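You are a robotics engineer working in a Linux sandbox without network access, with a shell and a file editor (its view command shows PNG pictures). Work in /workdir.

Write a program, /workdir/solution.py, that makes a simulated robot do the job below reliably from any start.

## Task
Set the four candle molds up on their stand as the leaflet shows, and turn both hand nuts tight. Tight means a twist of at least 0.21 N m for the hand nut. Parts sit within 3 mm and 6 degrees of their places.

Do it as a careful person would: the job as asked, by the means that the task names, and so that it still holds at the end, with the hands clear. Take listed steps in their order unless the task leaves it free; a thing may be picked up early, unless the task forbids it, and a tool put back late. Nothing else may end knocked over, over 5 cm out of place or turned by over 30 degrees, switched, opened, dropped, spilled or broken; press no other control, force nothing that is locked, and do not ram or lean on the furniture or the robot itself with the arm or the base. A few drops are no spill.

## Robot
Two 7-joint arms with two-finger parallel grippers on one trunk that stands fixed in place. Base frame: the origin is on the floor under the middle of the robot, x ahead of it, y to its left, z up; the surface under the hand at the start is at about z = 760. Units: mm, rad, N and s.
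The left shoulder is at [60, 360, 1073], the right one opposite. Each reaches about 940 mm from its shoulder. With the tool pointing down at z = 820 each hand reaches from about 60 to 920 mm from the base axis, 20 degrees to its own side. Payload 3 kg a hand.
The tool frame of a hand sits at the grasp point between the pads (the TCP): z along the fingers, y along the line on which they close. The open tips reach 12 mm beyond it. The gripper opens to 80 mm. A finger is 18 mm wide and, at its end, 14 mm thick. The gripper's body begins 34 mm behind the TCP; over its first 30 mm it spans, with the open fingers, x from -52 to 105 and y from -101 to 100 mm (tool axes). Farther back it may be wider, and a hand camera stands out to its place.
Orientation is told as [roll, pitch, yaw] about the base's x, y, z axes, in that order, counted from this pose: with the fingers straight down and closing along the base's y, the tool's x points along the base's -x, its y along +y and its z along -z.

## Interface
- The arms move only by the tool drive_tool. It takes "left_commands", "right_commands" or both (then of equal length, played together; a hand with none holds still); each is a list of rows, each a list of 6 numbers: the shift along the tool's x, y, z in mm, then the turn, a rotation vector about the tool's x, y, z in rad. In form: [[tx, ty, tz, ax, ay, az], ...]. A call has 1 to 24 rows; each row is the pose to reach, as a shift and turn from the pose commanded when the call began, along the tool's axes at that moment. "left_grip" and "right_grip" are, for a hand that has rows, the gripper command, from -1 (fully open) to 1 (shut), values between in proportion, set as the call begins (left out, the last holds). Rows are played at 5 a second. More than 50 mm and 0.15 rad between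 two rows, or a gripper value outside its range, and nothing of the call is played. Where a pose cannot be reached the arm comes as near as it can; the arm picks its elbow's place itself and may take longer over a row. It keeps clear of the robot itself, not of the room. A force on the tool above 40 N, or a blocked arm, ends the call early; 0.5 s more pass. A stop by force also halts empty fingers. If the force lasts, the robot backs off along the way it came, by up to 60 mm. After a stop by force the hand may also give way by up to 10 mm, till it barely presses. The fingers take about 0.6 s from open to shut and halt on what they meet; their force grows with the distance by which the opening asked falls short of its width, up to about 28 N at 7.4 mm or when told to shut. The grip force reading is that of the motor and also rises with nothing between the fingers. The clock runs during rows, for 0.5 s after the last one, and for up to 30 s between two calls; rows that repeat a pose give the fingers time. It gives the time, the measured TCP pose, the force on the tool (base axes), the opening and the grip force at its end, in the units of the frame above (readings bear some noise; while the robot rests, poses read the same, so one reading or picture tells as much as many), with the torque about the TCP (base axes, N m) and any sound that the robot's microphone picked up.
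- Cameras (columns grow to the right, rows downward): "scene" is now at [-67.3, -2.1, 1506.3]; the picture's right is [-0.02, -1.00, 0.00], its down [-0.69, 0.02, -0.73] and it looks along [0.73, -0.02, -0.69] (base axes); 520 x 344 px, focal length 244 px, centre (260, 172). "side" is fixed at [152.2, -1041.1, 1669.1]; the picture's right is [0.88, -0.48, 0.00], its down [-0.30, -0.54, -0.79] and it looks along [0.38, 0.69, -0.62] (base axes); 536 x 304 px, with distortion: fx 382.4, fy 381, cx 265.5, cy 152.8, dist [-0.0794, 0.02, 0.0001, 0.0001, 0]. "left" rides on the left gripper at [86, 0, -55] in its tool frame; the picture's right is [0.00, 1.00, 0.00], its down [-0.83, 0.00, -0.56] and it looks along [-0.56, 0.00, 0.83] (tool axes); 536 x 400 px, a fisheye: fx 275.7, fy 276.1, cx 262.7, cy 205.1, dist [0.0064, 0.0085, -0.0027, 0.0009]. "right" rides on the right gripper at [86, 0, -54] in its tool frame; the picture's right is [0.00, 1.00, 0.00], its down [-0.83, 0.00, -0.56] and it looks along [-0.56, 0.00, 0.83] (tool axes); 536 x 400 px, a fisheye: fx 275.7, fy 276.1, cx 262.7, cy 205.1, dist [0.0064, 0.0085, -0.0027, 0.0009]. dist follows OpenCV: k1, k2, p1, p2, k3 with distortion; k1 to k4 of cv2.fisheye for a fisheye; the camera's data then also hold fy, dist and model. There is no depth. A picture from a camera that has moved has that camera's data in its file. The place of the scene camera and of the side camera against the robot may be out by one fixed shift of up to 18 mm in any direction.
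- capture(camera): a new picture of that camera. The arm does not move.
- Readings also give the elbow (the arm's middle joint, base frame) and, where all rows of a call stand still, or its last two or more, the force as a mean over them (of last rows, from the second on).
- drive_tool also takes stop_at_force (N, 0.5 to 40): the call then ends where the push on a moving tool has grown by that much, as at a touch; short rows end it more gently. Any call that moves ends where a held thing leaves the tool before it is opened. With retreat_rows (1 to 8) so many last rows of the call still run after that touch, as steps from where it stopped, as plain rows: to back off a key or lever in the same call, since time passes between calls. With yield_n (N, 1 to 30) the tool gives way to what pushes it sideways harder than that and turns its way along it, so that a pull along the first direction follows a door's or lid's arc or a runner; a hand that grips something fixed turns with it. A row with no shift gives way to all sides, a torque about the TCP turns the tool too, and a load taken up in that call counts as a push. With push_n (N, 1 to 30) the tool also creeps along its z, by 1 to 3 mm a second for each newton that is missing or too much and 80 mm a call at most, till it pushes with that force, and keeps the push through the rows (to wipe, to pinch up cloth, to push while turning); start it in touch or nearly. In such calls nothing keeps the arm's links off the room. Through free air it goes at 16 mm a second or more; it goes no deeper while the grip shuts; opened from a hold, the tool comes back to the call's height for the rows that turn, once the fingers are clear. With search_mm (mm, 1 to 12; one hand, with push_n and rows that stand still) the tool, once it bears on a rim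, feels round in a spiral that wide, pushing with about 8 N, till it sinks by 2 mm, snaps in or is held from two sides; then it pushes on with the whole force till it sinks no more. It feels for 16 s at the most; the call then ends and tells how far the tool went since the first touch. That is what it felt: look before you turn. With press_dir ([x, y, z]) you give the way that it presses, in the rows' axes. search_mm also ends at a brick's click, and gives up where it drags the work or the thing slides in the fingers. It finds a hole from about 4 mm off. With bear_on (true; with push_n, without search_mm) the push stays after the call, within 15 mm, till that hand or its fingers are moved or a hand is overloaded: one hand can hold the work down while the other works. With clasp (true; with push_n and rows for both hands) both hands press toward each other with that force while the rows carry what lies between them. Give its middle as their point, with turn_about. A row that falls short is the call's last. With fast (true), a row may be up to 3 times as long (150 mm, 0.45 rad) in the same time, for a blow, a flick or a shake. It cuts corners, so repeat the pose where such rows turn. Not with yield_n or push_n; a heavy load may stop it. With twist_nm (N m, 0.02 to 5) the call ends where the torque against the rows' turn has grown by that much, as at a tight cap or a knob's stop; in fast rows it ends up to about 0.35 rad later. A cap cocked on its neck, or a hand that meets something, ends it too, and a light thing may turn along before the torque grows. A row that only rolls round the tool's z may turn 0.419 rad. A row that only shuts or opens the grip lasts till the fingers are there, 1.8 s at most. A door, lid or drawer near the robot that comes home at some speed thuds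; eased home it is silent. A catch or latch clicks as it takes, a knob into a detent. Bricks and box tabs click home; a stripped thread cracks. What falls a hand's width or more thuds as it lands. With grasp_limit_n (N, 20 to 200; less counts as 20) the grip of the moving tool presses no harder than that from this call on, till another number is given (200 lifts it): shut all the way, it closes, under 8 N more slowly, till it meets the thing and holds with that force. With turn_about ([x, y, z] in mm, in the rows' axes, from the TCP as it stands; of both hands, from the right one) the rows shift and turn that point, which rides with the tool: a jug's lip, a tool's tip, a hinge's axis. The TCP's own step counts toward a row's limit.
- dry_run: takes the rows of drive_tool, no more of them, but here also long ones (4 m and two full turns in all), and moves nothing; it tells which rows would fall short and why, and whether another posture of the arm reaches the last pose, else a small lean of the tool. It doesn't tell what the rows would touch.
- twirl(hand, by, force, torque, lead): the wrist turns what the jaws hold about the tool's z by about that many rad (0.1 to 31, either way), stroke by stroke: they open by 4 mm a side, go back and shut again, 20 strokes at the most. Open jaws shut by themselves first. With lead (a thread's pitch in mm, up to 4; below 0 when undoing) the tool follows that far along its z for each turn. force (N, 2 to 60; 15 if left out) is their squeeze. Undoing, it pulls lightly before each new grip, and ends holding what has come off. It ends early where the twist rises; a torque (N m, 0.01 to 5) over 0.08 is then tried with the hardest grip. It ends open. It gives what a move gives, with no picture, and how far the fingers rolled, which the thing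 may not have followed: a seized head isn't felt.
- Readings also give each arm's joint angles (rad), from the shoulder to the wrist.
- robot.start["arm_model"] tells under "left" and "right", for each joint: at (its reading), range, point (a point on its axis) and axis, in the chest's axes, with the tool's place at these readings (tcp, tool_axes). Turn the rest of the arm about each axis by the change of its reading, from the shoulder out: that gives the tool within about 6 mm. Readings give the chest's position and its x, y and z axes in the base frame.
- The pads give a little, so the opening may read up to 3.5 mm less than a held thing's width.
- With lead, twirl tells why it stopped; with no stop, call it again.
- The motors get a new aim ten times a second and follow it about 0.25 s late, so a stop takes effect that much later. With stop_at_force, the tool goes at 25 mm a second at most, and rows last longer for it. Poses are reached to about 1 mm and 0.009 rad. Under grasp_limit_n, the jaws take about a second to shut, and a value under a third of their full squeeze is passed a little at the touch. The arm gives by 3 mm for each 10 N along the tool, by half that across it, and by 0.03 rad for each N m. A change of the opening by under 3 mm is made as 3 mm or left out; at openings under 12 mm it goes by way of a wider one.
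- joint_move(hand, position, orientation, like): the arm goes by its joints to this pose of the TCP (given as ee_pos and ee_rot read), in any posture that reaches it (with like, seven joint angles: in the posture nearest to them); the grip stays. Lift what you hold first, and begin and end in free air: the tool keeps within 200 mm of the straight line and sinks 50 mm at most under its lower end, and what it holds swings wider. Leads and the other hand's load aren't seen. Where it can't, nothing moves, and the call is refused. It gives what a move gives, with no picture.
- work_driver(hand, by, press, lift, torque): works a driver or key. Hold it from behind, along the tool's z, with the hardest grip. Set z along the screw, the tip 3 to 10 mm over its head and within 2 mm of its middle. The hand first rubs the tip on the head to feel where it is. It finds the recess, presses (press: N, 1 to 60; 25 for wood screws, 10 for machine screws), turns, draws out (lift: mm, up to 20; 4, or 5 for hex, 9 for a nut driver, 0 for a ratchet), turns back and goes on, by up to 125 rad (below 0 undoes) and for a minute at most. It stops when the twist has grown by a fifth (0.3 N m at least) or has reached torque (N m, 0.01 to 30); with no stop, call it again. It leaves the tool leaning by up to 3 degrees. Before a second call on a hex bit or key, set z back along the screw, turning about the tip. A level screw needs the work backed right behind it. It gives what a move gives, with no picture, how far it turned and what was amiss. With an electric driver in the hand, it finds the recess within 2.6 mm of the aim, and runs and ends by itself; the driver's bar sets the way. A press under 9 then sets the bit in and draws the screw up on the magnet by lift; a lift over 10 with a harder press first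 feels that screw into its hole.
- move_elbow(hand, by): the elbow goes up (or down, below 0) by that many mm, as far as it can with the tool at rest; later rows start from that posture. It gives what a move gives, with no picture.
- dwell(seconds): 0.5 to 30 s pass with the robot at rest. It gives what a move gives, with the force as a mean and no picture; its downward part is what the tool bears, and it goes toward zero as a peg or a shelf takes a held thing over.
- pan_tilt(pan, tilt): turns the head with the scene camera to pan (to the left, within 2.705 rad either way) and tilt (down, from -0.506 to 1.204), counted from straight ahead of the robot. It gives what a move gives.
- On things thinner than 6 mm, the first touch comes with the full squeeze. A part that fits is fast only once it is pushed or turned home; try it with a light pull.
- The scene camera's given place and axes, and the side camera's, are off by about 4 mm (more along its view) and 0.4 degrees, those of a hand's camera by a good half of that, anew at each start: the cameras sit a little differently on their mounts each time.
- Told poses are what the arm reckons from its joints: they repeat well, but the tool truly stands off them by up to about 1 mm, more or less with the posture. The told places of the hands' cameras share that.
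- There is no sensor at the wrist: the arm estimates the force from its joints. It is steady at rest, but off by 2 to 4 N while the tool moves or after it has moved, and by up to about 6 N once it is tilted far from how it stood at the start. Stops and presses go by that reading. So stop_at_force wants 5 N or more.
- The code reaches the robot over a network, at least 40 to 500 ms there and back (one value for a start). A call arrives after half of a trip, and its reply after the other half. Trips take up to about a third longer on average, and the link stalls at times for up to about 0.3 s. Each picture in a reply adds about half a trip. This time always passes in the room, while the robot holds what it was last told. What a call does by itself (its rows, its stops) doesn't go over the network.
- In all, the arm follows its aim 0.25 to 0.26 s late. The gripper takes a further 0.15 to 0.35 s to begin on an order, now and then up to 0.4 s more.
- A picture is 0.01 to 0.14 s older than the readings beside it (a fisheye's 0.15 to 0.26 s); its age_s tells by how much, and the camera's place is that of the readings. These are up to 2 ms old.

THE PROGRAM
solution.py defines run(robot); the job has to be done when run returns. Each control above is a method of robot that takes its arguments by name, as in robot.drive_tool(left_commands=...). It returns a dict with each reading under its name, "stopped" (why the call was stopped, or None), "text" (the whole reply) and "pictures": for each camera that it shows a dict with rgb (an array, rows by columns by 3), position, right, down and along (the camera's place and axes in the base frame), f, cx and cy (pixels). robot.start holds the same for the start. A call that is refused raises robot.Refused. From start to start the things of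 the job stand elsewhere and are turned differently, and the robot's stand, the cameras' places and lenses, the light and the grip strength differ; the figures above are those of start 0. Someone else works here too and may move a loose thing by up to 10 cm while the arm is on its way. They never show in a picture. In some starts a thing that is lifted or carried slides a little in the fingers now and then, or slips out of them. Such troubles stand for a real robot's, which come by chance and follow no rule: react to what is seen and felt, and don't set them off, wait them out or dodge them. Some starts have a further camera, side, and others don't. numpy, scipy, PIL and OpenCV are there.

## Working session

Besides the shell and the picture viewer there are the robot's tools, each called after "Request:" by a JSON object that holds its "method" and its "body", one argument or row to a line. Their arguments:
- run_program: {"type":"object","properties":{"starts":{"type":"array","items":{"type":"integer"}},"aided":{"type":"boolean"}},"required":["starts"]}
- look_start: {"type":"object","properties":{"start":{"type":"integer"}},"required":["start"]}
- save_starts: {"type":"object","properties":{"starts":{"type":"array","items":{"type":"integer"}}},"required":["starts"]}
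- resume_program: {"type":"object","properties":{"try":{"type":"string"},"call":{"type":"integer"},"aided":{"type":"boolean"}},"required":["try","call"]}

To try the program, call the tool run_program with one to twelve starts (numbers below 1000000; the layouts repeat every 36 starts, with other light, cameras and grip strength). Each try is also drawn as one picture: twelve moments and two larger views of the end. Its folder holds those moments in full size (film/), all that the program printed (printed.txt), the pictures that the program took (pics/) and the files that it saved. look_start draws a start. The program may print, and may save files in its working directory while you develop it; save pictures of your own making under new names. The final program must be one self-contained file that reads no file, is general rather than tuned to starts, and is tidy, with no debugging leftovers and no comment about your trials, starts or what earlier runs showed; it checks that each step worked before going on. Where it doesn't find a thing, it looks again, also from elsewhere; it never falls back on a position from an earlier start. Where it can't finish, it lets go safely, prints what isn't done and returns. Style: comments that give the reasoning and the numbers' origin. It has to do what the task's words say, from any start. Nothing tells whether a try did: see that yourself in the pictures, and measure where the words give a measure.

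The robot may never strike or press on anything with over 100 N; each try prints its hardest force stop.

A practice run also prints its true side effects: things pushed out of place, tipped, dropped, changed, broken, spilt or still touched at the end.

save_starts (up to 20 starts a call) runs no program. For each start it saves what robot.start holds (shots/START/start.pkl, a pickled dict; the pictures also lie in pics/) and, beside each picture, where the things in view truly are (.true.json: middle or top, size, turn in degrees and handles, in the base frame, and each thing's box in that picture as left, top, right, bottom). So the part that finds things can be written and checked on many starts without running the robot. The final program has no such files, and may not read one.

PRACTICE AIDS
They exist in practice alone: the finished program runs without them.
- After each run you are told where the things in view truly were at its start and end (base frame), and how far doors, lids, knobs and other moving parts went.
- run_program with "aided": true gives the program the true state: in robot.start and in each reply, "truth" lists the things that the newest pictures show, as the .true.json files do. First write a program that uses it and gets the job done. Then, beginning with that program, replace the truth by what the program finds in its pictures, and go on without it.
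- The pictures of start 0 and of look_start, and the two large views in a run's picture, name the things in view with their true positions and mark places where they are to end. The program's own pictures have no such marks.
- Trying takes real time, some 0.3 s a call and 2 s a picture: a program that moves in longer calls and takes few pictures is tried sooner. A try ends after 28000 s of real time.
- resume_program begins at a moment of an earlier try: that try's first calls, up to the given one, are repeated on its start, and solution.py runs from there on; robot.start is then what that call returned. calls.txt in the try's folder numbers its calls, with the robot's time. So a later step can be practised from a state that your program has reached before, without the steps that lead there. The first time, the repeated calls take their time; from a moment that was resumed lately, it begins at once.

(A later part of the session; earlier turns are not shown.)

View /workdir/o.png

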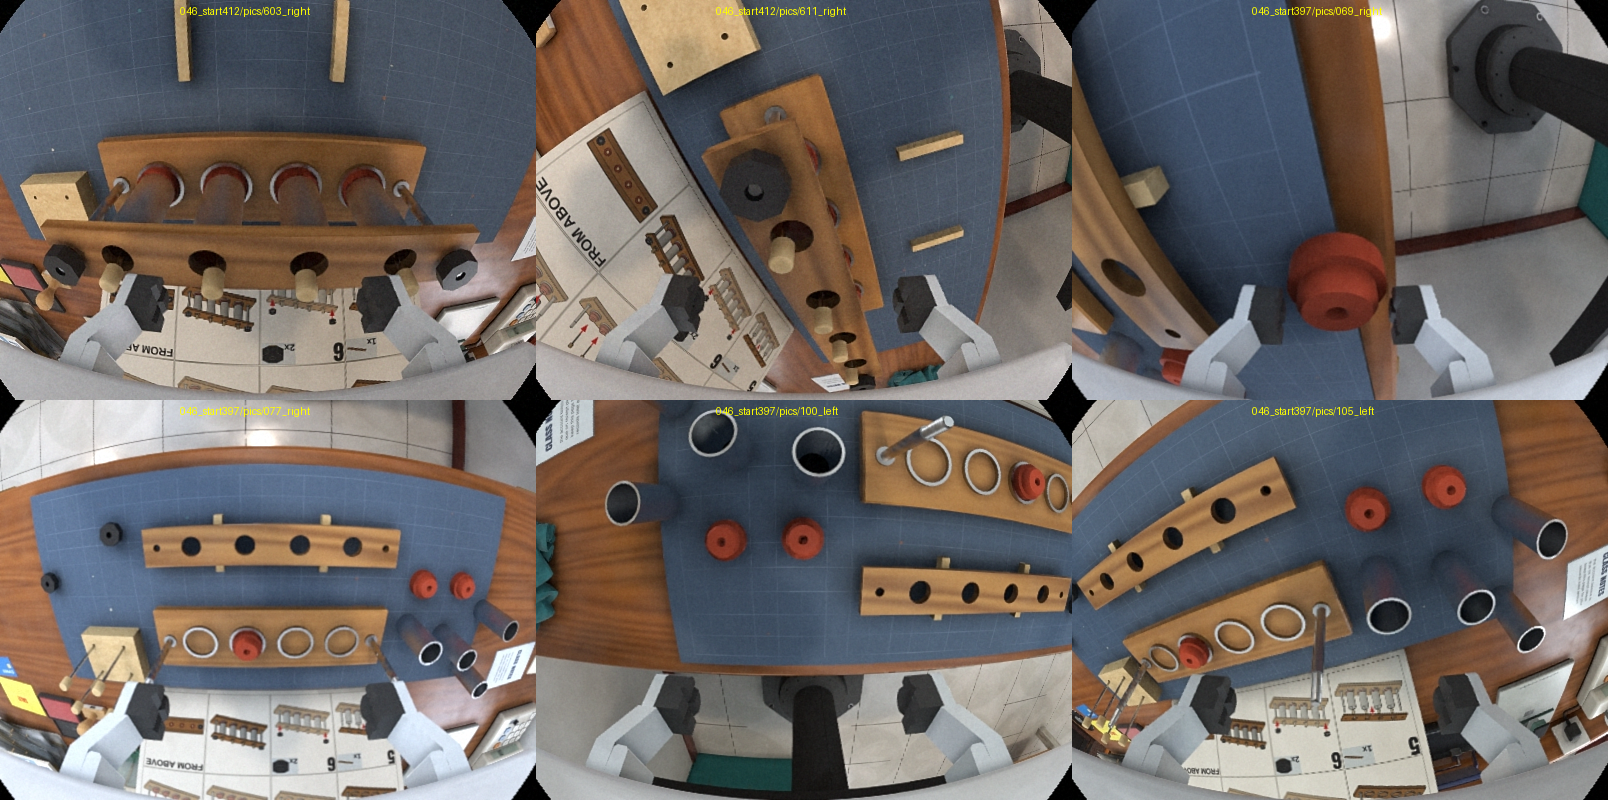

